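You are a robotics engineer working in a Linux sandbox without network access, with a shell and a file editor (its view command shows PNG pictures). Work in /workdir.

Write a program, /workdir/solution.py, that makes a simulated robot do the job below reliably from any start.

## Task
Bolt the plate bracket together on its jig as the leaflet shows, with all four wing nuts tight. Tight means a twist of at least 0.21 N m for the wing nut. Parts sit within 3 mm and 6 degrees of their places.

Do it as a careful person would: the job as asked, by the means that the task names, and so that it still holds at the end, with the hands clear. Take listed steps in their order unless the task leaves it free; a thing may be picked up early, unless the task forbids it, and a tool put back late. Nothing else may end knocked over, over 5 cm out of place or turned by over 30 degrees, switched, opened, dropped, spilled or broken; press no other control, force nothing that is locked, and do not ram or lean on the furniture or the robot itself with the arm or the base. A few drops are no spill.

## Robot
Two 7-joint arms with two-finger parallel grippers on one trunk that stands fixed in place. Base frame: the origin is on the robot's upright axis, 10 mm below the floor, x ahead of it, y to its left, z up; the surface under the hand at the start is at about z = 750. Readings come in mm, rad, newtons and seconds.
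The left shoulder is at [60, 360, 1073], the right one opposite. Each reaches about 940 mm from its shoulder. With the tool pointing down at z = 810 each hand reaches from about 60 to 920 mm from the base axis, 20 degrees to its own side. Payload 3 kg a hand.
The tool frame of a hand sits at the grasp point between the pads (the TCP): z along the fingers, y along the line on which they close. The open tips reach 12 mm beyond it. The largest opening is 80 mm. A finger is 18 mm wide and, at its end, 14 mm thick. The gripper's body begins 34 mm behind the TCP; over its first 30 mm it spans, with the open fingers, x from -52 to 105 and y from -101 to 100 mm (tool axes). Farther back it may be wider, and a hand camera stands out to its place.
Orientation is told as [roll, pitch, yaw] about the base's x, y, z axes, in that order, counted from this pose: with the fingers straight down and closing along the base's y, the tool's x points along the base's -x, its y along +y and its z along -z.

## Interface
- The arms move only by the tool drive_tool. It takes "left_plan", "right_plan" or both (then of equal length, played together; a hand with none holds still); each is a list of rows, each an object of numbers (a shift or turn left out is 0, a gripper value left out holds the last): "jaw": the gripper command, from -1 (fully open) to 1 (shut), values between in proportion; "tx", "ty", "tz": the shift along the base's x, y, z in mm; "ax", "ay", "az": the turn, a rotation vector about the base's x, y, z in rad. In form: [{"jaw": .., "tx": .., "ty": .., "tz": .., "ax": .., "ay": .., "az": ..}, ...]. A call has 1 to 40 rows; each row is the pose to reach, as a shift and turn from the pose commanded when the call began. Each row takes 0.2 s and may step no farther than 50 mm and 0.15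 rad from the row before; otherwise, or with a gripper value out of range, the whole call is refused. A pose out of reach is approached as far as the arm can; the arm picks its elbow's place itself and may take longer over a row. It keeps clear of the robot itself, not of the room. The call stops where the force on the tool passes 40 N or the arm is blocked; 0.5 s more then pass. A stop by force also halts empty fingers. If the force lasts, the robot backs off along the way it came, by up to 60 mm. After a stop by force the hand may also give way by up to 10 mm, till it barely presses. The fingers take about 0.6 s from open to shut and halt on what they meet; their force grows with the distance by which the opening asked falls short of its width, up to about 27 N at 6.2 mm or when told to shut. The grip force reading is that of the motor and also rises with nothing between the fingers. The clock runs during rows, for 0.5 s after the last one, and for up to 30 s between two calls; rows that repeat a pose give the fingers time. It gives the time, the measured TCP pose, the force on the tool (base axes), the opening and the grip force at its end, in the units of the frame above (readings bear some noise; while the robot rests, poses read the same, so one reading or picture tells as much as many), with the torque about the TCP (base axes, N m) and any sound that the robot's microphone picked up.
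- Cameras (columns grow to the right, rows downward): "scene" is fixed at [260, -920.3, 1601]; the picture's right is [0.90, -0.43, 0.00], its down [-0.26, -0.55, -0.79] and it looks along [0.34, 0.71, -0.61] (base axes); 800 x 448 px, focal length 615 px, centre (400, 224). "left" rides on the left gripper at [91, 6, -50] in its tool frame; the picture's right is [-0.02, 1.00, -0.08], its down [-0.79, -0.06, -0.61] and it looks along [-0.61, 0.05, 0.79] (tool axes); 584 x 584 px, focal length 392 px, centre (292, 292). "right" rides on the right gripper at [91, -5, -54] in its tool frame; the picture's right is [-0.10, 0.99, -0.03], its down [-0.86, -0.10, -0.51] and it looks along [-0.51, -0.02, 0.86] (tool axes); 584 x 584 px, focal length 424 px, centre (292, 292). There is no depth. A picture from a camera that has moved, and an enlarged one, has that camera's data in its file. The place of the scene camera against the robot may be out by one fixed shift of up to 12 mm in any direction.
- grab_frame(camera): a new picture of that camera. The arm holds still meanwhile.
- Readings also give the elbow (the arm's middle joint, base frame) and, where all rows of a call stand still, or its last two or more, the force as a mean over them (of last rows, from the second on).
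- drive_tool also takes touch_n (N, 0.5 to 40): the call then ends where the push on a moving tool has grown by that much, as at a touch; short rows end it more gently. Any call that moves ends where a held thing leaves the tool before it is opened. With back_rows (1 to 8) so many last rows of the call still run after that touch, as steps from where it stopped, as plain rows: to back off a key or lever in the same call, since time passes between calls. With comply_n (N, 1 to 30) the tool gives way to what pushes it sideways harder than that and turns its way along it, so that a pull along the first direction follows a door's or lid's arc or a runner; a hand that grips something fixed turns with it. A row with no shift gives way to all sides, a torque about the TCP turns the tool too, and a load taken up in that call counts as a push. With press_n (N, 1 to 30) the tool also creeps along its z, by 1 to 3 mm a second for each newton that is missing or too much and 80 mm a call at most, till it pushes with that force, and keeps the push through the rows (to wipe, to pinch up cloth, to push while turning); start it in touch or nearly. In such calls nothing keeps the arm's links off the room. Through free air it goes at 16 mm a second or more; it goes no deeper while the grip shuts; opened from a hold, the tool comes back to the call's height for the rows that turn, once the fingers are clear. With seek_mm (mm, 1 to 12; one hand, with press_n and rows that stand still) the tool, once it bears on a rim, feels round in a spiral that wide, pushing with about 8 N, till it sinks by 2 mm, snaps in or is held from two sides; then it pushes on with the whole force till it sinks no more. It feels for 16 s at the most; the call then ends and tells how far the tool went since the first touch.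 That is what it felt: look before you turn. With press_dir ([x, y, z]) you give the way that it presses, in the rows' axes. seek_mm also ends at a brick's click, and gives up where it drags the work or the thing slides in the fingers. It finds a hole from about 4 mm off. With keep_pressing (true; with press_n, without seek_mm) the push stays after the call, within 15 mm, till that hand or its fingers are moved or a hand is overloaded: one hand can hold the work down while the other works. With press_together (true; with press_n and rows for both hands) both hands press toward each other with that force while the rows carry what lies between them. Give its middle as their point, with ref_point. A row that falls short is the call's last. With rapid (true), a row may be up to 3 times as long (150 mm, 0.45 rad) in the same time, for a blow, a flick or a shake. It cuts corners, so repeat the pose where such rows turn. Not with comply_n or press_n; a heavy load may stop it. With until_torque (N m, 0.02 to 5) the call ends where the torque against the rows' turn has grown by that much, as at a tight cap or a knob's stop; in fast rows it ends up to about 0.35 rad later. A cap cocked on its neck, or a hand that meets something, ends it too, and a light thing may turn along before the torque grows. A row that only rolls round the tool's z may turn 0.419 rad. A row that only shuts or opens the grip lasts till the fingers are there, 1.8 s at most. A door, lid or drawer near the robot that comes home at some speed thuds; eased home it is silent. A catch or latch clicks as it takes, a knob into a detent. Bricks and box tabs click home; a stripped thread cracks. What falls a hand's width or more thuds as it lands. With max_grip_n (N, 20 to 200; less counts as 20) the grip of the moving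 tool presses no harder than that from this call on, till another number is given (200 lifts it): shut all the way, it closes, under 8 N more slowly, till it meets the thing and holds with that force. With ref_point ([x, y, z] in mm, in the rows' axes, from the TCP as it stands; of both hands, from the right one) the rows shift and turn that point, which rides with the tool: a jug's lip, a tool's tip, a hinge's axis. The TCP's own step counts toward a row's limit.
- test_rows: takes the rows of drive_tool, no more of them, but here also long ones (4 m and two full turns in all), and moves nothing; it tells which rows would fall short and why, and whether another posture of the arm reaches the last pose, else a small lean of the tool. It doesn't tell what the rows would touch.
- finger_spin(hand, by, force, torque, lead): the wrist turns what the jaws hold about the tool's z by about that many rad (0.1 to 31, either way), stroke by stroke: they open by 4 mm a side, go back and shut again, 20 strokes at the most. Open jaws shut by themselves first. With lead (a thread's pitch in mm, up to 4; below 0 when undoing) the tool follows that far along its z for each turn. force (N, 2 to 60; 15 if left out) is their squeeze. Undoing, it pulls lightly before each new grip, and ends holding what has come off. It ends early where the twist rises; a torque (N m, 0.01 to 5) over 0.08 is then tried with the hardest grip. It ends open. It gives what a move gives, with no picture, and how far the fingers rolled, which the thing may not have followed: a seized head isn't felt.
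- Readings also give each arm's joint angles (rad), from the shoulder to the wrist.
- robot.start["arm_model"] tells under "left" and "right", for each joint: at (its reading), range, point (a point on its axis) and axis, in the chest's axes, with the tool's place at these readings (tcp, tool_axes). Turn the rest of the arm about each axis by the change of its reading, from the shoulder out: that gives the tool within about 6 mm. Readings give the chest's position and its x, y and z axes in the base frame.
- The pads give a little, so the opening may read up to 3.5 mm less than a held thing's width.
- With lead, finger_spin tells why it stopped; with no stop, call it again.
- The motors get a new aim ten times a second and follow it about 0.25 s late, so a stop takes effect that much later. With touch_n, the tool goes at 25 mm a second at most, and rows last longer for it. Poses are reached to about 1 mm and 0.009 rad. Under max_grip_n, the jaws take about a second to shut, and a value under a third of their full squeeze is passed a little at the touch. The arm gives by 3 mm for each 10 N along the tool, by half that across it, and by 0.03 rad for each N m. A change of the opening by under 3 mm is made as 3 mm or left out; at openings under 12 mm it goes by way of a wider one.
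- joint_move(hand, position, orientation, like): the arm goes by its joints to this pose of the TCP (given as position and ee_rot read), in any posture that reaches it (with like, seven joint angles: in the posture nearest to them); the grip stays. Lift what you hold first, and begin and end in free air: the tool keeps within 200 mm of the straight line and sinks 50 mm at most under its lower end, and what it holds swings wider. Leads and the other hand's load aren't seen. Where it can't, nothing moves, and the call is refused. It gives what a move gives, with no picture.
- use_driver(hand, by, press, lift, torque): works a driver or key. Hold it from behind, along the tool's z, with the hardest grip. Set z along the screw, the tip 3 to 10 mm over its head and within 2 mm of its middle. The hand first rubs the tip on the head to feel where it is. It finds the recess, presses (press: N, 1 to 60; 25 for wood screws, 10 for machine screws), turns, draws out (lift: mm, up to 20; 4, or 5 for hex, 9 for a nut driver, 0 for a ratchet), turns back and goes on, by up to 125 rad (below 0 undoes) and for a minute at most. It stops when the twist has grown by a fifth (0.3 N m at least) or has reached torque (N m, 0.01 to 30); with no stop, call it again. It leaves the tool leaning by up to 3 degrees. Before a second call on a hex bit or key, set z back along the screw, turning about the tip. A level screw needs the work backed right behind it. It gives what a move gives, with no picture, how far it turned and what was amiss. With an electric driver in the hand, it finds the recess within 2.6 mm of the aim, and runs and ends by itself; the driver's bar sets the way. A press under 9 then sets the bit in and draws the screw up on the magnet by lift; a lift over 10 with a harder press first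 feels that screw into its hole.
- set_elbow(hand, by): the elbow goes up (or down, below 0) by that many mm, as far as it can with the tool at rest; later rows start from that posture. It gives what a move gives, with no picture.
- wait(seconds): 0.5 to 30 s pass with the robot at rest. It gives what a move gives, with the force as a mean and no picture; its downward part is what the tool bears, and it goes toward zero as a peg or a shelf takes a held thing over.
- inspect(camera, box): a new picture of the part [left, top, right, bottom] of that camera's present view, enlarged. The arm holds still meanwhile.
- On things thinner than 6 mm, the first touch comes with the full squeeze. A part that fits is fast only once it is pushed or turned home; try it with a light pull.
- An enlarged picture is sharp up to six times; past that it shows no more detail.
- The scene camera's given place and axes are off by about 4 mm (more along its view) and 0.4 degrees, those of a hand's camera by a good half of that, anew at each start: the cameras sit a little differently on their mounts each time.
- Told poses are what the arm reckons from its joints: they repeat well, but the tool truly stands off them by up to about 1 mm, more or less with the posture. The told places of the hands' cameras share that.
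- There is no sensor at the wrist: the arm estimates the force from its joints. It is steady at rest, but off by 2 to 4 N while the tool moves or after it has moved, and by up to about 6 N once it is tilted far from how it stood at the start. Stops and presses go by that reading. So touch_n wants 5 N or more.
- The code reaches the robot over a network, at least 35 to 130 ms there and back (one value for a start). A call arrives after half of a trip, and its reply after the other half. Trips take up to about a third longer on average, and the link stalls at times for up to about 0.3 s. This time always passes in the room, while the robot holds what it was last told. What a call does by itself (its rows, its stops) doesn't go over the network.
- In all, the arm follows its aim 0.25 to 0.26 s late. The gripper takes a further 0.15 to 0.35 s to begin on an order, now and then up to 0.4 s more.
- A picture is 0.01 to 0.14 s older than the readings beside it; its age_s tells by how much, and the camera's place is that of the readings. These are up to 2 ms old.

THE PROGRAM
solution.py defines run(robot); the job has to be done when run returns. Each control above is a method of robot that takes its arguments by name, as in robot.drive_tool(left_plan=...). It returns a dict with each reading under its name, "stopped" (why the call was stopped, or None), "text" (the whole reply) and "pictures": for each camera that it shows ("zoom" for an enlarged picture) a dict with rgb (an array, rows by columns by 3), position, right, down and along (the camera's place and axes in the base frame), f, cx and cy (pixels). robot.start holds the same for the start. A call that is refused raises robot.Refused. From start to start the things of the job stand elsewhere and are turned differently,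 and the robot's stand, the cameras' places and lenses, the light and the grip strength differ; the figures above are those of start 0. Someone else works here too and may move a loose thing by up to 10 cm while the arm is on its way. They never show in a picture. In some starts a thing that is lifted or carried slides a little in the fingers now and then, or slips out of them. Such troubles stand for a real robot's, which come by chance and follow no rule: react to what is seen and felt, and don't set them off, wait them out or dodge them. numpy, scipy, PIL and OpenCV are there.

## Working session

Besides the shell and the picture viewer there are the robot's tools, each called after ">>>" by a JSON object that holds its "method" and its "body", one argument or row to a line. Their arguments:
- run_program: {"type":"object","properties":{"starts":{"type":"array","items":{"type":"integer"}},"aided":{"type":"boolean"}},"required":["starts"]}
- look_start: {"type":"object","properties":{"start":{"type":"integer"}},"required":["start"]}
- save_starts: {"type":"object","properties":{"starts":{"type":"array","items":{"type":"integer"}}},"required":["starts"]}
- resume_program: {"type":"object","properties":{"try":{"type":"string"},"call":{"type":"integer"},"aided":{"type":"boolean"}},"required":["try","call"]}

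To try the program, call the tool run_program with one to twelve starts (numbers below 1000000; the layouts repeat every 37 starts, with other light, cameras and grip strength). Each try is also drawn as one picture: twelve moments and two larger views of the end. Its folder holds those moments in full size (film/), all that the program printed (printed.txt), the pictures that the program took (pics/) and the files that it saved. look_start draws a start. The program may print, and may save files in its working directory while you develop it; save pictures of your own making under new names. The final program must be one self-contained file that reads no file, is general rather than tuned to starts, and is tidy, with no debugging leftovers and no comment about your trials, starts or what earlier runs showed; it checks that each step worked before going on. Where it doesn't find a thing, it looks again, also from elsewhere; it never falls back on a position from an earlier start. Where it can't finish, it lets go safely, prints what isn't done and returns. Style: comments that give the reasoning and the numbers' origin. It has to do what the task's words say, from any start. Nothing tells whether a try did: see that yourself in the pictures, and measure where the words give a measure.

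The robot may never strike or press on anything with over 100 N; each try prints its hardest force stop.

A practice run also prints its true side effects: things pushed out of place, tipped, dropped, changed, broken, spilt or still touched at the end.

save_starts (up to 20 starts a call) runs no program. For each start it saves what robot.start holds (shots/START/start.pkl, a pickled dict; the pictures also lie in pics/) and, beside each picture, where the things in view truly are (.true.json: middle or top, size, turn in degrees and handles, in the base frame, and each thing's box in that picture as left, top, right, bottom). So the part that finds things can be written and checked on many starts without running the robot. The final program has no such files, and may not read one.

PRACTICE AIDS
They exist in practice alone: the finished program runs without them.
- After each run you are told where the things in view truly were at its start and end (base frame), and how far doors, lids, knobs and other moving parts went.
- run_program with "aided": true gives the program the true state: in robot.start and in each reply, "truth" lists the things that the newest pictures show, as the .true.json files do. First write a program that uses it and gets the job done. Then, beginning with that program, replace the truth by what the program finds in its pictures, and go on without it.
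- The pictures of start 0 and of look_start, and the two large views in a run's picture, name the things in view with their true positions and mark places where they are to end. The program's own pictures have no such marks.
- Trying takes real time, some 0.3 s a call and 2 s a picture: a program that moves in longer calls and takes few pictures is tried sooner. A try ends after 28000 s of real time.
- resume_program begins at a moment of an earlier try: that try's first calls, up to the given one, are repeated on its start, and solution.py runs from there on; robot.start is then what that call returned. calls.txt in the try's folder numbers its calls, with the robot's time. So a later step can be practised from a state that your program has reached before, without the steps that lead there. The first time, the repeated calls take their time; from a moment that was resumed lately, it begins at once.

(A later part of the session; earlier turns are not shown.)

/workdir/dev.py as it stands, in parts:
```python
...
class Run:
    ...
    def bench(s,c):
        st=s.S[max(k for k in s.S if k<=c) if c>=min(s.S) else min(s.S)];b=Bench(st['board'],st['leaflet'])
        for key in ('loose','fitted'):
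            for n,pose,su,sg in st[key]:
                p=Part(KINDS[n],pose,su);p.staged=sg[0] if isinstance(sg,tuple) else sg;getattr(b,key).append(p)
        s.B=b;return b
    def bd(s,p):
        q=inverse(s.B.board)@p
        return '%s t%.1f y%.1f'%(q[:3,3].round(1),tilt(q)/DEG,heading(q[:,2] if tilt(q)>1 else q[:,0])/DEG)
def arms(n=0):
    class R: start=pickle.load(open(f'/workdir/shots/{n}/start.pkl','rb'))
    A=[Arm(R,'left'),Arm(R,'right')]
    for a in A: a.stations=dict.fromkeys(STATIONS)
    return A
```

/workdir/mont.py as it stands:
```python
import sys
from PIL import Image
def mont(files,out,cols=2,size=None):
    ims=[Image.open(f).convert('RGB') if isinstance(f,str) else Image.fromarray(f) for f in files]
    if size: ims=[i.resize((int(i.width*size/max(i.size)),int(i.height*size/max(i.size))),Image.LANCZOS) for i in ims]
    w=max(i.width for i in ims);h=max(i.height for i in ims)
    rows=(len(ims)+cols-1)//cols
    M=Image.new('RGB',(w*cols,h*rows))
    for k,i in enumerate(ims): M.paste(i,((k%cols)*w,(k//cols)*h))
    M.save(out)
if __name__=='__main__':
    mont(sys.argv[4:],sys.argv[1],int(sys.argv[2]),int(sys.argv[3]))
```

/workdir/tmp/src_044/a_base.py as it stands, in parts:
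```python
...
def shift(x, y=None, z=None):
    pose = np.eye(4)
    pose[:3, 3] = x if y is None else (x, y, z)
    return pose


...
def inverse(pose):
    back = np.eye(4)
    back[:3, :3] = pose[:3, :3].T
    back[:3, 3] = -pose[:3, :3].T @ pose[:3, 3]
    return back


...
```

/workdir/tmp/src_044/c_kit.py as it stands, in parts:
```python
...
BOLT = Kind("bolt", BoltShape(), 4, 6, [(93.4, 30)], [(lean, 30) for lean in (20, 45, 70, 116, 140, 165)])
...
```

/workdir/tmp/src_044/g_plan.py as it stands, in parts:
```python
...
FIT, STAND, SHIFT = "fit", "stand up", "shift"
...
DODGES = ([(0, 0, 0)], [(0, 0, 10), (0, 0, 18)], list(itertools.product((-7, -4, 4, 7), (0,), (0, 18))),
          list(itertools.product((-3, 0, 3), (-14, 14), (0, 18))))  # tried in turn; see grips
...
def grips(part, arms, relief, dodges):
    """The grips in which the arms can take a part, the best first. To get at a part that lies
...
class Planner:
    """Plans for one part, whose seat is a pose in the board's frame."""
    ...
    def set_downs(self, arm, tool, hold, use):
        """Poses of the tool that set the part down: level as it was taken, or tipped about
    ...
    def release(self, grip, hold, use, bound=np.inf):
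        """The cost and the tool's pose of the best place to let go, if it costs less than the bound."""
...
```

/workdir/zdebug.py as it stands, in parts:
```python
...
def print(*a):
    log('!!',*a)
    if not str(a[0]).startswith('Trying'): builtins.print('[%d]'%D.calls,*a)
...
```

```bash
cd /workdir && cat > t17.py <<'E'
from dev import *
A=arms(3) if os.path.exists('shots/3') else arms(0)
R=Run('044_start188')
for c in (263,281,355,393):
  b=R.bench(c)
  p=[p for p in b.loose if p.kind is BOLT and p.staged][0];print(c,R.bd(p.pose))
  pl=Planner(b,A,p,shift(0,-30,17.8))
  G=[g for g in grips(p,A,pl.relief,DODGES[0]) if STAND in g.uses]
  for g in G[:6]:
    hold=inverse(g.tool)@p.pose
    print('  %.1f'%g.cost,g.arm.side,g.tool[:3,2].round(2),'hold',hold[:3,2].round(2),hold[:3,3].round(1),pl.release(g,hold,STAND)[0],len(list(pl.set_downs(g.arm,g.tool,hold,STAND))))
E
python3 t17.py; grep -h "stand up bolt" runs/04[0-4]_*/log.txt | wc -l; grep -c "shift bolt" runs/04[0-4]_*/log.txt | grep -v ":0"
```

```text
263 [ -21.1 -193.8    5.2] t92.7 y-163.9
  0.4 left [-0.4  -0.09 -0.91] hold [-0.89 -0.    0.45] [30.2  0.  -4. ] inf 0
  1.2 right [-0.4  -0.09 -0.91] hold [-0.89 -0.    0.45] [30.2  0.  -4. ] inf 0
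  1.4 left [-0.4  -0.09 -0.91] hold [-0.89 -0.    0.45] [30.2  0.  -4. ] inf 0
  2.2 right [-0.4  -0.09 -0.91] hold [-0.89 -0.    0.45] [30.2  0.  -4. ] inf 0
281 [ -22.5 -194.3    6.7] t95.7 y-162.5
  0.4 left [-0.4  -0.1  -0.91] hold [-0.87  0.    0.49] [29.5 -0.  -5.3] inf 0
  1.2 right [-0.4  -0.1  -0.91] hold [-0.87  0.    0.49] [29.5 -0.  -5.3] inf 0
  1.4 left [-0.4  -0.1  -0.91] hold [-0.87  0.    0.49] [29.5 -0.  -5.3] inf 0
  2.2 right [-0.4  -0.1  -0.91] hold [-0.87  0.    0.49] [29.5 -0.  -5.3] inf 0
355 [ -20.5 -201.4    5. ] t90.2 y175.6
  0.6 left [-0.4   0.06 -0.91] hold [-0.91  0.    0.41] [30.3 -0.  -3.8] inf 0
  0.9 right [-0.4   0.06 -0.91] hold [-0.91  0.    0.41] [30.3 -0.  -3.8] inf 0
  1.6 left [-0.4   0.06 -0.91] hold [-0.91  0.    0.41] [30.3 -0.  -3.8] inf 0
  1.9 right [-0.4   0.06 -0.91] hold [-0.91  0.    0.41] [30.3 -0.  -3.8] inf 0
393 [ -24.6 -200.3    5.2] t93.3 y176.9
  0.5 left [-0.4   0.05 -0.91] hold [-0.89  0.    0.46] [30.1 -0.  -4. ] inf 0
  0.8 right [-0.4   0.05 -0.91] hold [-0.89  0.    0.46] [30.1 -0.  -4. ] inf 0
  1.5 left [-0.4   0.05 -0.91] hold [-0.89  0.    0.46] [30.1 -0.  -4. ] inf 0
  1.8 right [-0.4   0.05 -0.91] hold [-0.89  0.    0.46] [30.1 -0.  -4. ] inf 0
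15
runs/041_start148/log.txt:3
runs/041_start153/log.txt:5
runs/041_start159/log.txt:2
runs/041_start161/log.txt:7
runs/044_start185/log.txt:3
runs/044_start186/log.txt:5
runs/044_start188/log.txt:22
runs/044_start190/log.txt:22
runs/044_start192/log.txt:12
```

```bash
cd /workdir && W=135 ./lg 044 190 130 290 "see_jig\|lower ->\|measure ->\|choose\|survey" | cut -c1-135 | awk '!/move ->/ || !s[$4 $5 $6 $7 int($1/6)]++' | head -44
```

```text
134 pick -> w 4.7 hold [0.0 -0.2 36.98]
137 check_hold -> [-0.3 0.4 -0.49] [-0.2 -1.3 0.94] [0.67]
138 line_up -> part at [1.2 29.5 23.4 ] t0.3 y-0.1 [0.67, 0.84]
139 . {'touch_n': 8.0} F [-0.7, 0.7, -0.4] T [-0.08, 0.07, -0.11] w 4.7 at [0.8 29.5 56.69] ['stopped in row 4 (left hand): the force o
140 . {'touch_n': 8.0} F [-0.6, 0.3, 0.3] T [-0.08, 0.11, -0.11] w 4.7 at [1.2 29.4 54.29] ['stopped in row 3 (left hand): the force on
144 note_fitted -> bolt 3 real 307
144 fit -> ['[1.2 30.2 18.04] t0.4 y-1.0'] [0.72]
144 move -> shift bolt at [104.5 -395.4 -8.76] t0.6 y18.1 cost 3.4 grip 0.2 R [104.1 -395.3 28.24] lean0 roll74
149 move -> shift bolt at [103.4 -395.8 -8.79] t0.3 y18.1 cost 3.5 grip 0.2 R [103.3 -395.9 28.2 ] lean0 roll74
157 . {} F [2.0, 1.0, -4.6] T [-0.11, 0.14, -0.02] w 0.0 at [102.8 -395.6 85.28] 
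157 !! Trying again: the right arm was stopped on its way up: INJECTED.
164 identify -> [89.6 -416.0 -0.54] bolt [92.8 -419.2 -2.88] t94.0 y-90.3 [0.7, 0.32, 0.41, 0.33]
168 move -> stand up bolt at [93.5 -421.0 -3.6 ] t90.7 y-97.0 cost 2.3 grip 1.3 R [67.0 -417.1 5. ] lean24 roll-25
180 pick -> w 4.0 hold [-19.7 -0. 19.32]
182 check_hold -> [0.1 -0.0 0.3 ] [-0.0 -1.1 -0.21] [0.71]
187 identify -> [-179.5 -239.9 20.27] bolt [-170.9 -257.6 36.32] t154.7 y169.1 [0.96]
187 move -> stand up bolt at [-170.9 -257.6 35.93] t154.7 y169.1 cost 4.1 grip 0.0 R [-158.3 -259.1 17.79] lean28 roll-45
191 !! Trying again: no bolt is where one was seen.
198 identify -> [-184.9 -242.1 8. ] bolt [-180.1 -240.7 0.3 ] t0.4 y22.7 [0.94, 0.31, 0.19, 0.34]
198 move -> fit bolt at [-180.1 -240.7 0.04] t0.4 y22.7 cost 0.0 grip 0.0 L [-180.3 -240.5 37.04] lean0 roll-53
202 move -> fit bolt at [-180.7 -240.5 0.03] t0.3 y23.1 cost 0.0 grip 0.0 L [-180.7 -240.4 37.03] lean0 roll-53
209 pick -> w 4.7 hold [0.0 -0.0 37.08]
211 . {} F [-1.2, -0.9, -0.3] T [0.06, -0.17, -0.11] w 0.0 at [0.2 89.7 116.57] 
211 !! Trying again: the left arm was stopped on its way: INJECTED.
214 check_stack 
234 !! Trying again: no bolt is where one was seen.
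240 identify -> [-63.2 -7.1 8.43] bolt [-54.4 2.4 5.29] t90.3 y-35.8 [0.67, 0.3, 0.24, 0.31]
244 move -> shift bolt at [-54.0 2.1 3.35] t94.0 y-28.5 cost 7.3 grip 2.9 L [-67.9 -12.6 11.21] lean0 roll-11
248 move -> shift bolt at [-54.0 2.2 5.87] t94.4 y-27.9 cost 7.5 grip 2.9 L [-67.9 -12.5 11.21] lean0 roll-11
252 . {'touch_n': 8.0} F [-0.9, -0.4, 1.2] T [0.07, -0.12, -0.04] w 43.2 at [-68.5 -12.5 12.78] ['stopped in row 5 (left hand): the for
253 . {'touch_n': 8.0} F [-0.8, -0.1, 1.8] T [0.05, 0.01, -0.06] w 43.2 at [-68.5 -12.6 12.88] ['stopped in row 2 (left hand): the forc
256 pick -> w 38.2 hold [-8.3 18.7 7.06]
258 check_hold -> [0.4 -0.0 0.77] [-0.2 0.1 -1.5] [0.79]
263 identify -> [-180.2 160.0 4.61] bolt [-161.3 159.1 5.72] t93.8 y-88.7 [0.69]
263 move -> shift bolt at [-161.3 159.1 5.49] t93.8 y-88.7 cost 21.2 grip 0.0 L [-163.3 159.3 12.35] lean0 roll-13
267 !! Trying again: no bolt is where one was seen.
273 identify -> [-185.7 160.4 8.33] bolt [-162.5 158.5 8.11] t97.2 y-82.7 [0.66, 0.34, 0.17, 0.32]
277 move -> shift bolt at [-161.5 158.6 5.21] t93.2 y-90.3 cost 4.2 grip 0.0 L [-163.5 158.8 12.1 ] lean0 roll-14
281 move -> shift bolt at [-161.3 158.6 5.23] t93.3 y-90.0 cost 4.2 grip 0.0 L [-163.3 158.8 12.11] lean0 roll-14
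285 . {'touch_n': 8.0} F [-2.3, -0.5, -0.2] T [0.01, -0.2, 0.2] w 20.2 at [-162.9 158.7 12.57] ['stops so far: 1, the hardest at 40 N',
288 pick -> w 10.1 hold [-1.6 -0. 7.44]
290 check_hold -> [0.0 0.4 0.12] [0.0 -0.5 -0.32] [0.71]
```

```bash
cd /workdir && W=135 ./lg 044 191 440 610 "see_jig\|lower ->\|measure ->\|choose" | cut -c1-125 | tail -42 | head -24
```

```text
554 survey -> ['washer']
554 !! Trying again: no washer was found that can be taken.
557 survey 
557 survey -> ['washer']
557 survey 
560 identify -> [-60.2 -86.2 8.45] washer [-53.8 -85. 0.3 ] t1.1 y-0.1 [0.93, 0.25]
560 survey -> []
560 move -> none
564 !! Trying again: no washer is where one was seen.
567 survey 
567 survey -> ['washer']
567 survey 
570 identify -> [-57.0 -80.9 8.43] washer [-54.1 -85.4 0.94] t3.7 y1.1 [0.83, 0.24]
570 survey -> []
570 move -> none
574 !! Trying again: no washer is where one was seen.
577 check_stack 
577 survey 
577 survey -> ['washer']
577 survey 
580 identify -> [-57.3 -81.3 8.43] washer [-54.4 -85.9 0.55] t3.4 y0.6 [0.82, 0.22]
580 survey -> []
580 move -> none
584 !! Trying again: no washer is where one was seen.
```

```bash
cd /workdir && ls runs/044_start191/d05[56]*.jpg runs/044_start191/d057*.jpg| xargs -n1 basename | tr '\n' ' '; cd runs/044_start191; python3 ../../mont.py ../../tmp/m.png 3 400 d0560.jpg d0562.jpg d0564.jpg d0570.jpg d0572.jpg d0574.jpg; cd ../..; W=150 ./lg 044 191 440 530 "see_jig\|lower ->\|choose\|survey" | tail -16; ./tr 044 190 281 286; W=400 ./lg 044 190 285 285
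```

```text
d0550.jpg d0552.jpg d0554.jpg d0557.jpg d0559.jpg d0560.jpg d0562.jpg d0564.jpg d0567.jpg d0569.jpg d0570.jpg d0572.jpg d0574.jpg d0577.jpg d0579.jpg 475 move -> none
479 measure -> left [-54.1 -85.0 0.45] t0.4 y-14.8 [0.9]
479 !! Trying again: no washer is where one was seen.
482 check_stack 
485 identify -> [-57.7 -81.5 8.43] washer [-54.1 -85.4 0.65] t1.5 y0.5 [0.76, 0.31]
485 move -> none
489 measure -> left [-53.9 -84.9 -0.17] t1.0 y-14.9 [0.87]
489 !! Trying again: no washer is where one was seen.
492 check_stack 
495 identify -> [-56.9 -81.2 8.43] washer [-53.4 -84.3 7.23] t50.9 y24.7 [0.76, 0.19]
499 measure -> left [-53.9 -85.0 0.32] t1.0 y105.0 [0.77]
502 identify -> [-44.4 -96.9 18.25] None [0.29, 0.22]
503 identify -> [-59.3 -91.8 8.46] None [0.96, 0.25]
508 identify -> [180.1 -51.1 -0.79] None [0.36, 0.25]
515 identify -> [199.2 -254.9 -0.49] None [0.28, 0.5]
520 identify -> [165.2 151.4 -0.88] None [0.24, 0.44]
282 534.1 l at [-163.4 159.3 90.9] r-14 err [0. -0.4 -0. ] [0. -0.1 0.1] F [-0.8 -1.9 0.9] -0.08 w 20.2 
284 535.6 l at [-163.7 158.9 25.9] r-14 err [0.3 -0. 0.2] [0. -0.1 0.2] F [-2.1 -0.4 2.1] 0.04 w 20.2 
285 537.2 l at [-162.9 158.7 12.6] r-14 err [-0.4 0.2 -0.5] [0. -0.1 0.2] F [-2.3 -0.5 -0.2] 0.2 w 20.2 STOP
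286 538.6 l at [-162.9 158.6 12.7] r-14 err [0. 0.1 -0.1] [0. 0. 0.] F [-2.4 -0.6 -0.3] 0.2 w 10.1 
285 . {'touch_n': 8.0} F [-2.3, -0.5, -0.2] T [0.01, -0.2, 0.2] w 20.2 at [-162.9 158.7 12.57] ['stops so far: 1, the hardest at 40 N', 'stopped in row 5 (left hand): the force on the tool passed its limit at 40 N (the readings are from after the ']
285 lower -> 0.4 L [-163.3 158.8 12.11] lean0 roll-14
```

View /workdir/tmp/m.png

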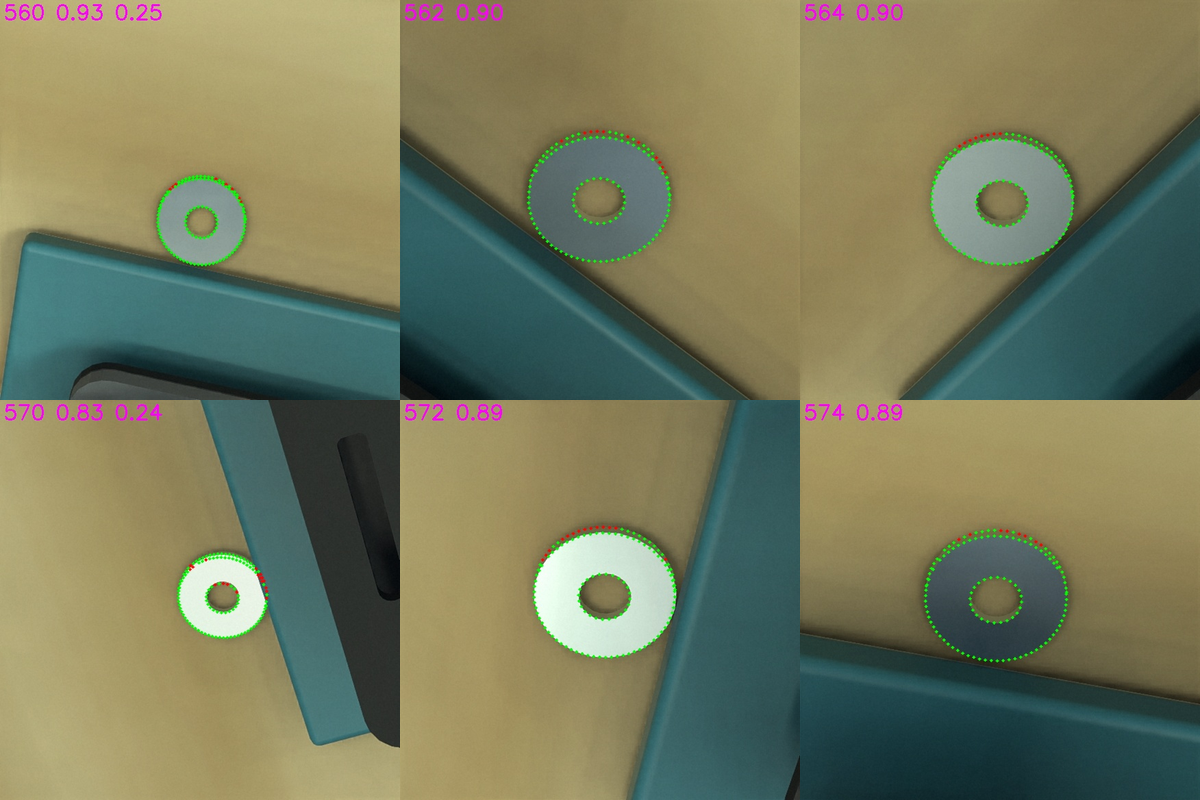

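```bash
cd /workdir && W=125 ./lg 044 193 190 330 "see_jig\|lower ->\|choose\|survey" | awk '!/move ->/ || !s[$4 $5 $6 $7 int($1/6)]++' | sed -n '/note_fitted -> plate/,$p' | head -32; echo; W=125 ./lg 044 195 190 400 "see_jig\|lower ->\|choose\|survey" | awk '!/move ->/ || !s[$4 $5 $6 $7 int($1/6)]++' | sed -n '/note_fitted -> plate/,$p' | head -32
```

```text
208 note_fitted -> plate 5 real 407
208 fit -> ['[-0.5 -0.5 22.01] t0.1 y-179.8'] [0.91]
208 move -> fit liner at [-37.0 205.7 12.13] t1.3 y100.4 cost 0.6 grip 0.0 L [-37.1 205.7 22.51] lean0 roll14
212 measure -> left [-37.2 204.5 14.5 ] t0.2 y100.7 [0.97]
212 move -> fit liner at [-37.2 204.5 14.5 ] t0.2 y100.7 cost 0.5 grip 0.0 L [-37.2 204.5 24.92] lean0 roll14
219 pick -> w 55.4 hold [-0.5 0.0 10. ]
221 . {} F [-1.4, 1.9, 0.3] T [-0.26, 0.0, -0.02] w 0.0 at [-13.1 68.3 91.5 ] 
221 !! Trying again: the left arm was stopped on its way: INJECTED.
224 check_stack 
226 identify_sheet -> liner [-0.4 137.3 14.8 ] t28.4 y64.7 0.88
230 measure -> left [0.1 137.8 13.41] t28.2 y64.1 [0.86]
230 move -> shift liner at [0.1 137.8 13.27] t28.2 y64.1 cost 9.0 grip 4.7 L [-78.5 177.2 11.23] lean0 roll-19
234 measure -> left [-0.0 137.7 13.53] t28.3 y64.1 [0.88]
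234 move -> shift liner at [-0.0 137.7 13.3 ] t28.3 y64.1 cost 9.1 grip 4.7 L [-75.1 175.4 11.23] lean0 roll-19
240 !! Trying again: the fingers didn't take the liner as planned.
247 measure -> left [1.0 134.4 13.81] t29.3 y64.8 [0.9]
247 move -> shift liner at [1.0 134.4 13.82] t29.3 y64.8 cost 9.5 grip 5.0 L [-74.4 171.2 11.23] lean0 roll-18
251 measure -> left [0.9 134.6 14.38] t29.0 y64.9 [0.94]
251 move -> shift liner at [0.9 134.6 13.65] t29.0 y64.9 cost 9.4 grip 4.9 L [-74.5 171.4 11.23] lean0 roll-18
257 !! Trying again: the fingers didn't take the liner as planned.
264 measure -> left [2.3 133.1 14.5 ] t29.5 y66.3 [0.96]
264 move -> shift liner at [2.3 133.1 13.8 ] t29.5 y66.3 cost 9.5 grip 5.1 L [-74.0 168. 11.23] lean0 roll-16
268 measure -> left [2.4 132.9 14.21] t28.9 y66.3 [0.91]
268 move -> shift liner at [2.4 132.9 13.59] t28.9 y66.3 cost 9.3 grip 4.9 L [-73.9 167.8 11.23] lean0 roll-16
274 !! Trying again: the fingers didn't take the liner as planned.
281 measure -> left None [0.12]
283 identify_sheet -> liner [7.9 124.1 -0.01] t33.9 y85.3 0.52
287 measure -> left None [0.19]
292 !! Trying again: no liner was found that can be taken.
303 !! Trying again: no liner was found that can be taken.
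314 !! Trying again: no liner was found that can be taken.
325 !! Trying again: no liner was found that can be taken.

243 note_fitted -> plate 5 real 614
243 move -> fit liner at [-43.5 204.3 16.08] t0.2 y68.0 cost 0.6 grip 0.0 L [-43.5 204.3 26.55] lean0 roll-24
247 measure -> left [-43.8 203.2 14.16] t0.7 y68.1 [0.74]
247 move -> fit liner at [-43.8 203.2 14.16] t0.7 y68.1 cost 0.7 grip 0.0 L [-43.8 203.2 24.4 ] lean0 roll-24
254 pick -> w 55.4 hold [-0.0 0.0 9.68]
256 . {} F [0.9, 1.3, -1.4] T [-0.44, 0.08, 0.08] w 0.0 at [-30.5 142.7 90.75] 
256 !! Trying again: the left arm was stopped on its way: INJECTED.
261 identify_sheet -> liner [-42.4 204.3 15.76] t0.2 y68.1 0.85
261 move -> fit liner at [-42.4 204.3 15.76] t0.2 y68.1 cost 0.7 grip 0.0 L [-42.4 204.3 26.17] lean0 roll-24
265 measure -> left [-43.3 203.6 15.16] t0.3 y68.2 [0.85]
265 move -> fit liner at [-43.3 203.6 15.16] t0.3 y68.2 cost 0.6 grip 0.0 L [-43.3 203.6 25.6 ] lean0 roll-23
272 pick -> w 55.4 hold [0.7 -0. 10.38]
274 . {} F [0.7, 1.3, 1.0] T [-0.26, 0.07, 0.01] w 0.0 at [-17.4 80.5 91.06] 
274 !! Trying again: the left arm was stopped on its way: INJECTED.
277 check_stack 
281 identify_sheet -> liner [-20. 166.3 12.09] t17.6 y55.1 0.90
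285 measure -> left [-20.6 166.6 12.29] t19.5 y55.0 [0.79]
285 move -> shift liner at [-20.6 166.6 10.51] t19.5 y55.0 cost 4.2 grip 0.0 L [-38.1 180.0 11.79] lean0 roll-35
289 measure -> left [-20.4 166.7 12.18] t19.4 y55.0 [0.89]
289 move -> shift liner at [-20.4 166.7 10.4 ] t19.4 y55.0 cost 4.2 grip 0.0 L [-37.9 180.1 11.71] lean0 roll-35
295 !! Trying again: the fingers didn't take the liner as planned.
302 measure -> left [-24.9 162.8 12.89] t1.2 y53.1 [0.87]
302 move -> fit liner at [-24.9 162.8 11.49] t1.2 y53.1 cost 1.2 grip 0.4 L [-24.9 162.8 21.62] lean0 roll-35
306 measure -> left [-24.9 162.7 12.81] t1.2 y53.1 [0.84]
306 move -> fit liner at [-24.9 162.7 11.37] t1.2 y53.1 cost 1.2 grip 0.4 L [-24.9 162.7 21.5 ] lean0 roll-35
308 !! Trying again: the liner isn't as it was seen.
315 measure -> left [-25.0 162.6 12.95] t1.3 y53.1 [0.86]
315 move -> fit liner at [-25.0 162.6 11.53] t1.3 y53.1 cost 2.2 grip 1.4 L [-24.9 162.6 21.65] lean0 roll-35
319 measure -> left [-24.8 162.5 12.92] t1.2 y53.1 [0.83]
319 move -> fit liner at [-24.8 162.5 11.44] t1.2 y53.1 cost 2.2 grip 1.4 L [-24.8 162.5 21.56] lean0 roll-35
321 !! Trying again: the liner isn't as it was seen.
328 measure -> left [-25.1 162.6 12.91] t1.3 y53.1 [0.73]
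```

```bash
cd /workdir && W=125 ./lg 044 195 328 420 "see_jig\|choose\|survey" | awk '!/move ->/ || !s[$4 $5 $6 $7 int($1/6)]++' | head -36; ./tr 044 193 238 240; ./tr 044 195 292 295;  cd runs; python3 ../mont.py ../tmp/m.png 3 400 044_start193/d0234.jpg 044_start193/d0283.jpg 044_start193/d0287.jpg 044_start195/d0289.jpg 044_start195/d0306.jpg 044_start195/d0308.jpg
```

```text
328 measure -> left [-25.1 162.6 12.91] t1.3 y53.1 [0.73]
328 move -> shift liner at [-25.1 162.6 11.59] t1.3 y53.1 cost 3.0 grip 0.0 L [-42.6 175.8 22.09] lean0 roll-36
332 measure -> left [-25.1 162.7 12.88] t1.1 y53.1 [0.83]
332 move -> shift liner at [-25.1 162.7 11.32] t1.1 y53.1 cost 3.0 grip 0.0 L [-42.6 176. 21.83] lean0 roll-36
332 nudge -> L [-53.3 125.2 22.3 ] lean0 roll-32 None way [12.0 15.9 0. ]
335 lower -> 0.0 L [-53.3 125.2 22.3 ] lean0 roll-32
336 . {'touch_n': 8.0} F [-3.2, -1.8, 0.3] T [0.02, -0.38, 0.01] w 0.0 at [-43.7 138.8 22.04] ['stopped in row 8 (left hand):
342 identify_sheet -> liner [-18.9 170.1 8.7 ] t18.6 y53.4 0.83
346 measure -> left [-18.7 171.2 10.91] t18.0 y53.2 [0.87]
346 move -> shift liner at [-18.7 171.2 9.3 ] t18.0 y53.2 cost 4.3 grip 0.0 L [-35.8 185.0 11.21] lean0 roll-37
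350 measure -> left [-18.8 171.2 10.88] t18.0 y53.2 [0.88]
350 move -> shift liner at [-18.8 171.2 9.24] t18.0 y53.2 cost 4.3 grip 0.0 L [-35.9 185.0 11.22] lean0 roll-37
354 lower -> 2.1 L [-35.9 185.0 11.22] lean0 roll-37
356 !! Trying again: the fingers didn't take the liner as planned.
363 measure -> left [-25.3 162.7 12.65] t1.2 y53.7 [0.72]
363 move -> fit liner at [-25.3 162.7 11.52] t1.2 y53.7 cost 1.2 grip 0.4 L [-25.3 162.7 21.66] lean0 roll-34
367 measure -> left [-25.2 162.6 12.37] t1.1 y53.7 [0.79]
367 move -> fit liner at [-25.2 162.6 11.35] t1.1 y53.7 cost 1.1 grip 0.4 L [-25.2 162.6 21.55] lean0 roll-34
369 !! Trying again: the liner isn't as it was seen.
376 measure -> left [-25.3 162.7 12.74] t1.2 y53.8 [0.83]
376 move -> fit liner at [-25.3 162.7 11.54] t1.2 y53.8 cost 2.2 grip 1.4 L [-25.3 162.7 21.7 ] lean0 roll-34
380 measure -> left [-25.4 162.8 12.87] t1.3 y53.7 [0.82]
380 move -> fit liner at [-25.4 162.8 11.5 ] t1.3 y53.7 cost 2.2 grip 1.4 L [-25.3 162.8 21.61] lean0 roll-34
384 lower -> 1.1 L [-25.3 162.8 21.61] lean0 roll-34
387 pick -> w 55.4 hold [0.8 -0.0 11.25]
389 check_hold -> [0.2 -0.1 -1.27] [-0.1 0.1 -0.04] [0.96]
390 line_up -> part at [-0.6 -0.5 58.68] t0.1 y-0.0 [0.96]
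391 . {'touch_n': 8.0} F [0.9, 2.0, 2.3] T [-0.5, 0.0, 0.28] w 55.4 at [0.7 -1.4 54.58] ['stopped in row 7 (left hand): the f
392 . {'touch_n': 8.0} F [1.2, 1.0, 1.4] T [-0.26, 0.05, 0.3] w 55.4 at [0.7 -1.2 54.48] ['stopped in row 4 (left hand): the 
392 lower -> 17.3 L [-0.8 -1.1 37.1 ] lean1 roll-75
395 fit -> ['[-0.8 -0.2 25.3 ] t0.9 y2.5'] [0.01]
399 measure -> left None [0.46]
399 !! Trying again: no liner is where one was seen.
402 check_stack 
408 !! Trying again: no liner was found that can be taken.
415 identify_sheet -> liner [-9.2 -389.8 9.33] t54.5 y93.2 0.53
238 448.7 l at [-75. 175.5 12.4] r-19 err [-0.2 -0. -1.1] [0. -0.2 -0.3] F [-0.6 1.9 6. ] 0.07 w 56.9 
239 450.3 l at [-75.1 175.1 12.4] r-19 err [0. 0.4 -1.1] [0. -0. -0.2] F [-2.7 -0.1 4.7] 0.11 w 34.3 
240 451.9 l at [-75.1 175.1 12.4] r-19 err [0. 0.4 -1.1] [0. -0. -0.2] F [-1.2 1.3 5.7] 0.01 w 57.3 
292 563.4 l at [-37.6 179.8 25.1] r-34 err [-0.3 0.3 0.6] [0.1 0.1 -0.1] F [0.8 0.3 -0.1] 0.07 w 60.6 
293 565.0 l at [-37.4 180.4 13.3] r-35 err [-0.5 -0.3 -1.6] [0.2 0. -0.1] F [-1.5 0.7 6.9] 0.25 w 60.6 
294 567.0 l at [-37.4 179.7 13.2] r-35 err [-0.5 0.4 -1.5] [0.3 0.2 -0. ] F [0.2 -1.4 4.9] -0.01 w 34.8 
295 568.8 l at [-37.5 179.8 13.2] r-35 err [-0.4 0.3 -1.5] [0.2 0.1 -0. ] F [1.5 0.9 -0.2] -0.02 w 60.9 
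```

View /workdir/tmp/m.png

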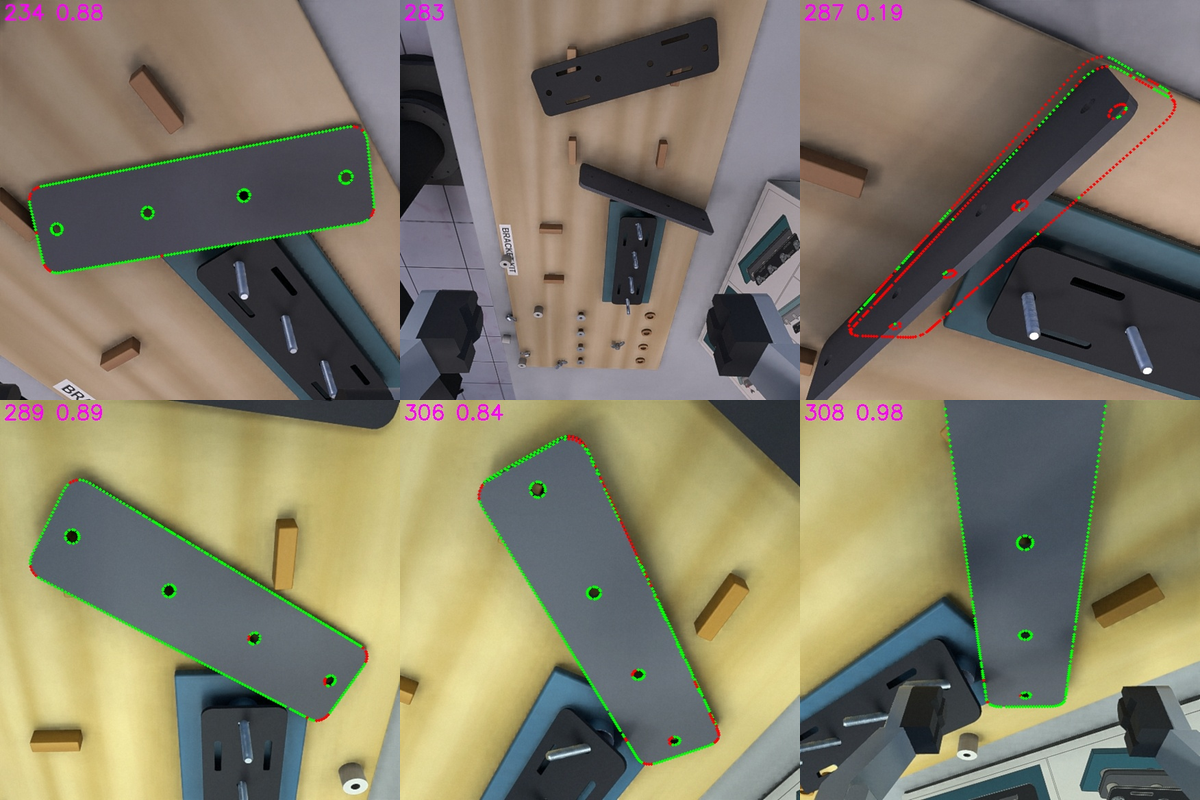

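```bash
cd /workdir && for f in runs/03[6-9]_*/log.txt runs/04[0-4]_*/log.txt; do awk -v f=$(echo $f | sed 's/runs.//;s/_start/:/;s/.log.txt//') '/ choose /{k=$4} /line_up ->/{lu=$0; sub(/.*part at /,"",lu); sub(/\[np.*|\[0\.[0-9]+,.*/,"",lu)} /touch_n/{t=$0; sub(/.* at \[/,"[",t); sub(/\].*/,"]",t)} /seek_mm/{s=$0; sub(/.*\} F /,"F",s); sub(/T \[[^]]*\]/,"",s); sub(/\[.the.*/,"",s); p=1; tt=t} / fit ->/&&p{r=$0; sub(/.*fit -> /,"",r); print f,k,lu,tt,s,r; p=0}' $f; done | sed -E "s/ +/ /g; s/\[ /[/g; s/\([0-9.]+s\)//g" | cut -c1-200
```

```text
041:148 bolt [1.19 29.92 24.54] t0.2 y60.4 F[-4.4, -4.7, 4.9] w 4.9 at [1.38 30.17 52.53] ['[0.68 29.38 18.68] t0.6 y60.8'] [0.71] 
041:148 bolt [0.57 89.46 24.97] t0.2 y-60.2 F[-0.2, -3.3, 4.6] w 4.9 at [0.28 89.78 52.44] ['[0.73 89.48 18.67] t0.3 y-60.2'] [0.69] 
041:148 spacer [1.59 88.74 59.3 ] t0.1 y29.9 [1.92 89.35 72.84] F[0.9, 1.8, 8.1] w 16.4 at [0.56 88.9 72.44] ['[0.99 89.18 31.55] t0.2 y29.5'] [1.0] 
041:158 washer [-0.43 -90.25 59.06] t0.0 y-0.1 [-2.29 -29.92 45.3 ] F[2.5, 2.1, 4.4] w 17.0 at [0.27 -91.27 62.4 ] ['[-1.01 -90.14 48.48] t0.3 y-1.0'] [0.82] 
041:158 washer [-1.19 -30. 59.01] t0.2 y-0.3 [-0.8 -29.75 62.8 ] F[2.4, 1.1, 5.3] w 17.0 at [0.75 -30.78 62.7 ] ['[-1.32 -30.24 48.82] t0.7 y-0.1'] [0.87] 
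041:161 bolt [0.47 -90.12 23.61] t0.2 y-0.2 [0.4 -91.32 57.61] F[-1.1, 6.0, 4.7] w 5.1 at [-0.58 -92.83 52.21] ['[-0.49 -91.26 16.85] t0.2 y-0.5'] [0.67] 
041:163 washer [1.69 29.89 58.93] t0.2 y30.0 [-0.76 -29.5 45.91] F[-0.4, 0.7, 8.9] w 15.6 at [0.62 29.14 60.69] ['[0.08 30.1 47.87] t0.1 y31.3'] [0.73] 
044:185 bolt [-0.47 -31.41 23.39] t0.2 y60.4 F[2.2, 0.0, 0.4] w 4.6 at [-0.61 -30.81 54.66] ['[-0.77 -31.58 17.37] t0.1 y59.1'] [0.6] 
044:186 bolt [1.88 90.75 24.08] t0.3 y-0.0 [1.53 90.32 57.66] F[3.1, -0.8, -1.2] w 4.4 at [0.12 90.79 54.96] ['[0.74 91.06 17.77] t0.4 y0.3'] [0.75] 
044:188 bolt [-0.27 28.93 24.32] t0.1 y-0.5 [0.85 28.92 57.74] F[-0.8, -6.6, 7.8] w 4.8 at [-1.5 26.56 54.34] ['[0.57 29.18 17.31] t0.8 y-1.0'] [0.21] 
044:189 bolt [-0.8 89.22 23.63] t0.3 y179.9 [-0.65 89.37 58.01] F[-1.4, -0.6, 6.1] w 4.8 at [-3.08 87.55 53.51] ['[-1.7 89.73 17.39] t0.9 y-179.6'] [0.69] 
044:189 washer [-1.92 28.96 58.34] t0.1 y15.1 [-1. 26.73 68.92] F[-0.3, -1.3, 3.2] w 15.8 at [-0.3 26.65 62.02] ['[-1.56 29.73 48.47] t0.6 y15.0'] [0.8] 
044:193 bolt [0.73 -89.69 24.28] t0.1 y60.0 [0.99 -89.59 57.78] F[2.8, 2.5, 2.7] w 4.7 at [0.08 -91.4 55.18] ['[0.08 -90.32 18.05] t0.1 y59.6'] [0.65] 
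044:195 bolt [-1.3 -31.13 23.41] t0.2 y-0.2 F[1.2, -0.3, 2.5] w 4.9 at [-0.66 -28.28 52.68] ['[-0.79 -30.24 18.71] t0.3 y1.0'] [0.64] 
044:195 bolt [0.07 29.28 23.74] t0.3 y-0.4 [-0.25 29.51 56.58] F[-5.5, 4.6, 4.8] w 4.9 at [0.29 28.94 52.38] ['[-0.54 29.7 18.71] t0.3 y-1.6'] [0.69] 
044:195 bolt [0.55 87.65 24.2 ] t0.3 y0.3 [-0.43 89.28 58.67] F[1.3, 1.0, -0.2] w 4.6 at [1.5 84.77 54.27] ['[-0.28 89.75 17.76] t0.7 y-1.2'] [0.58] 
```

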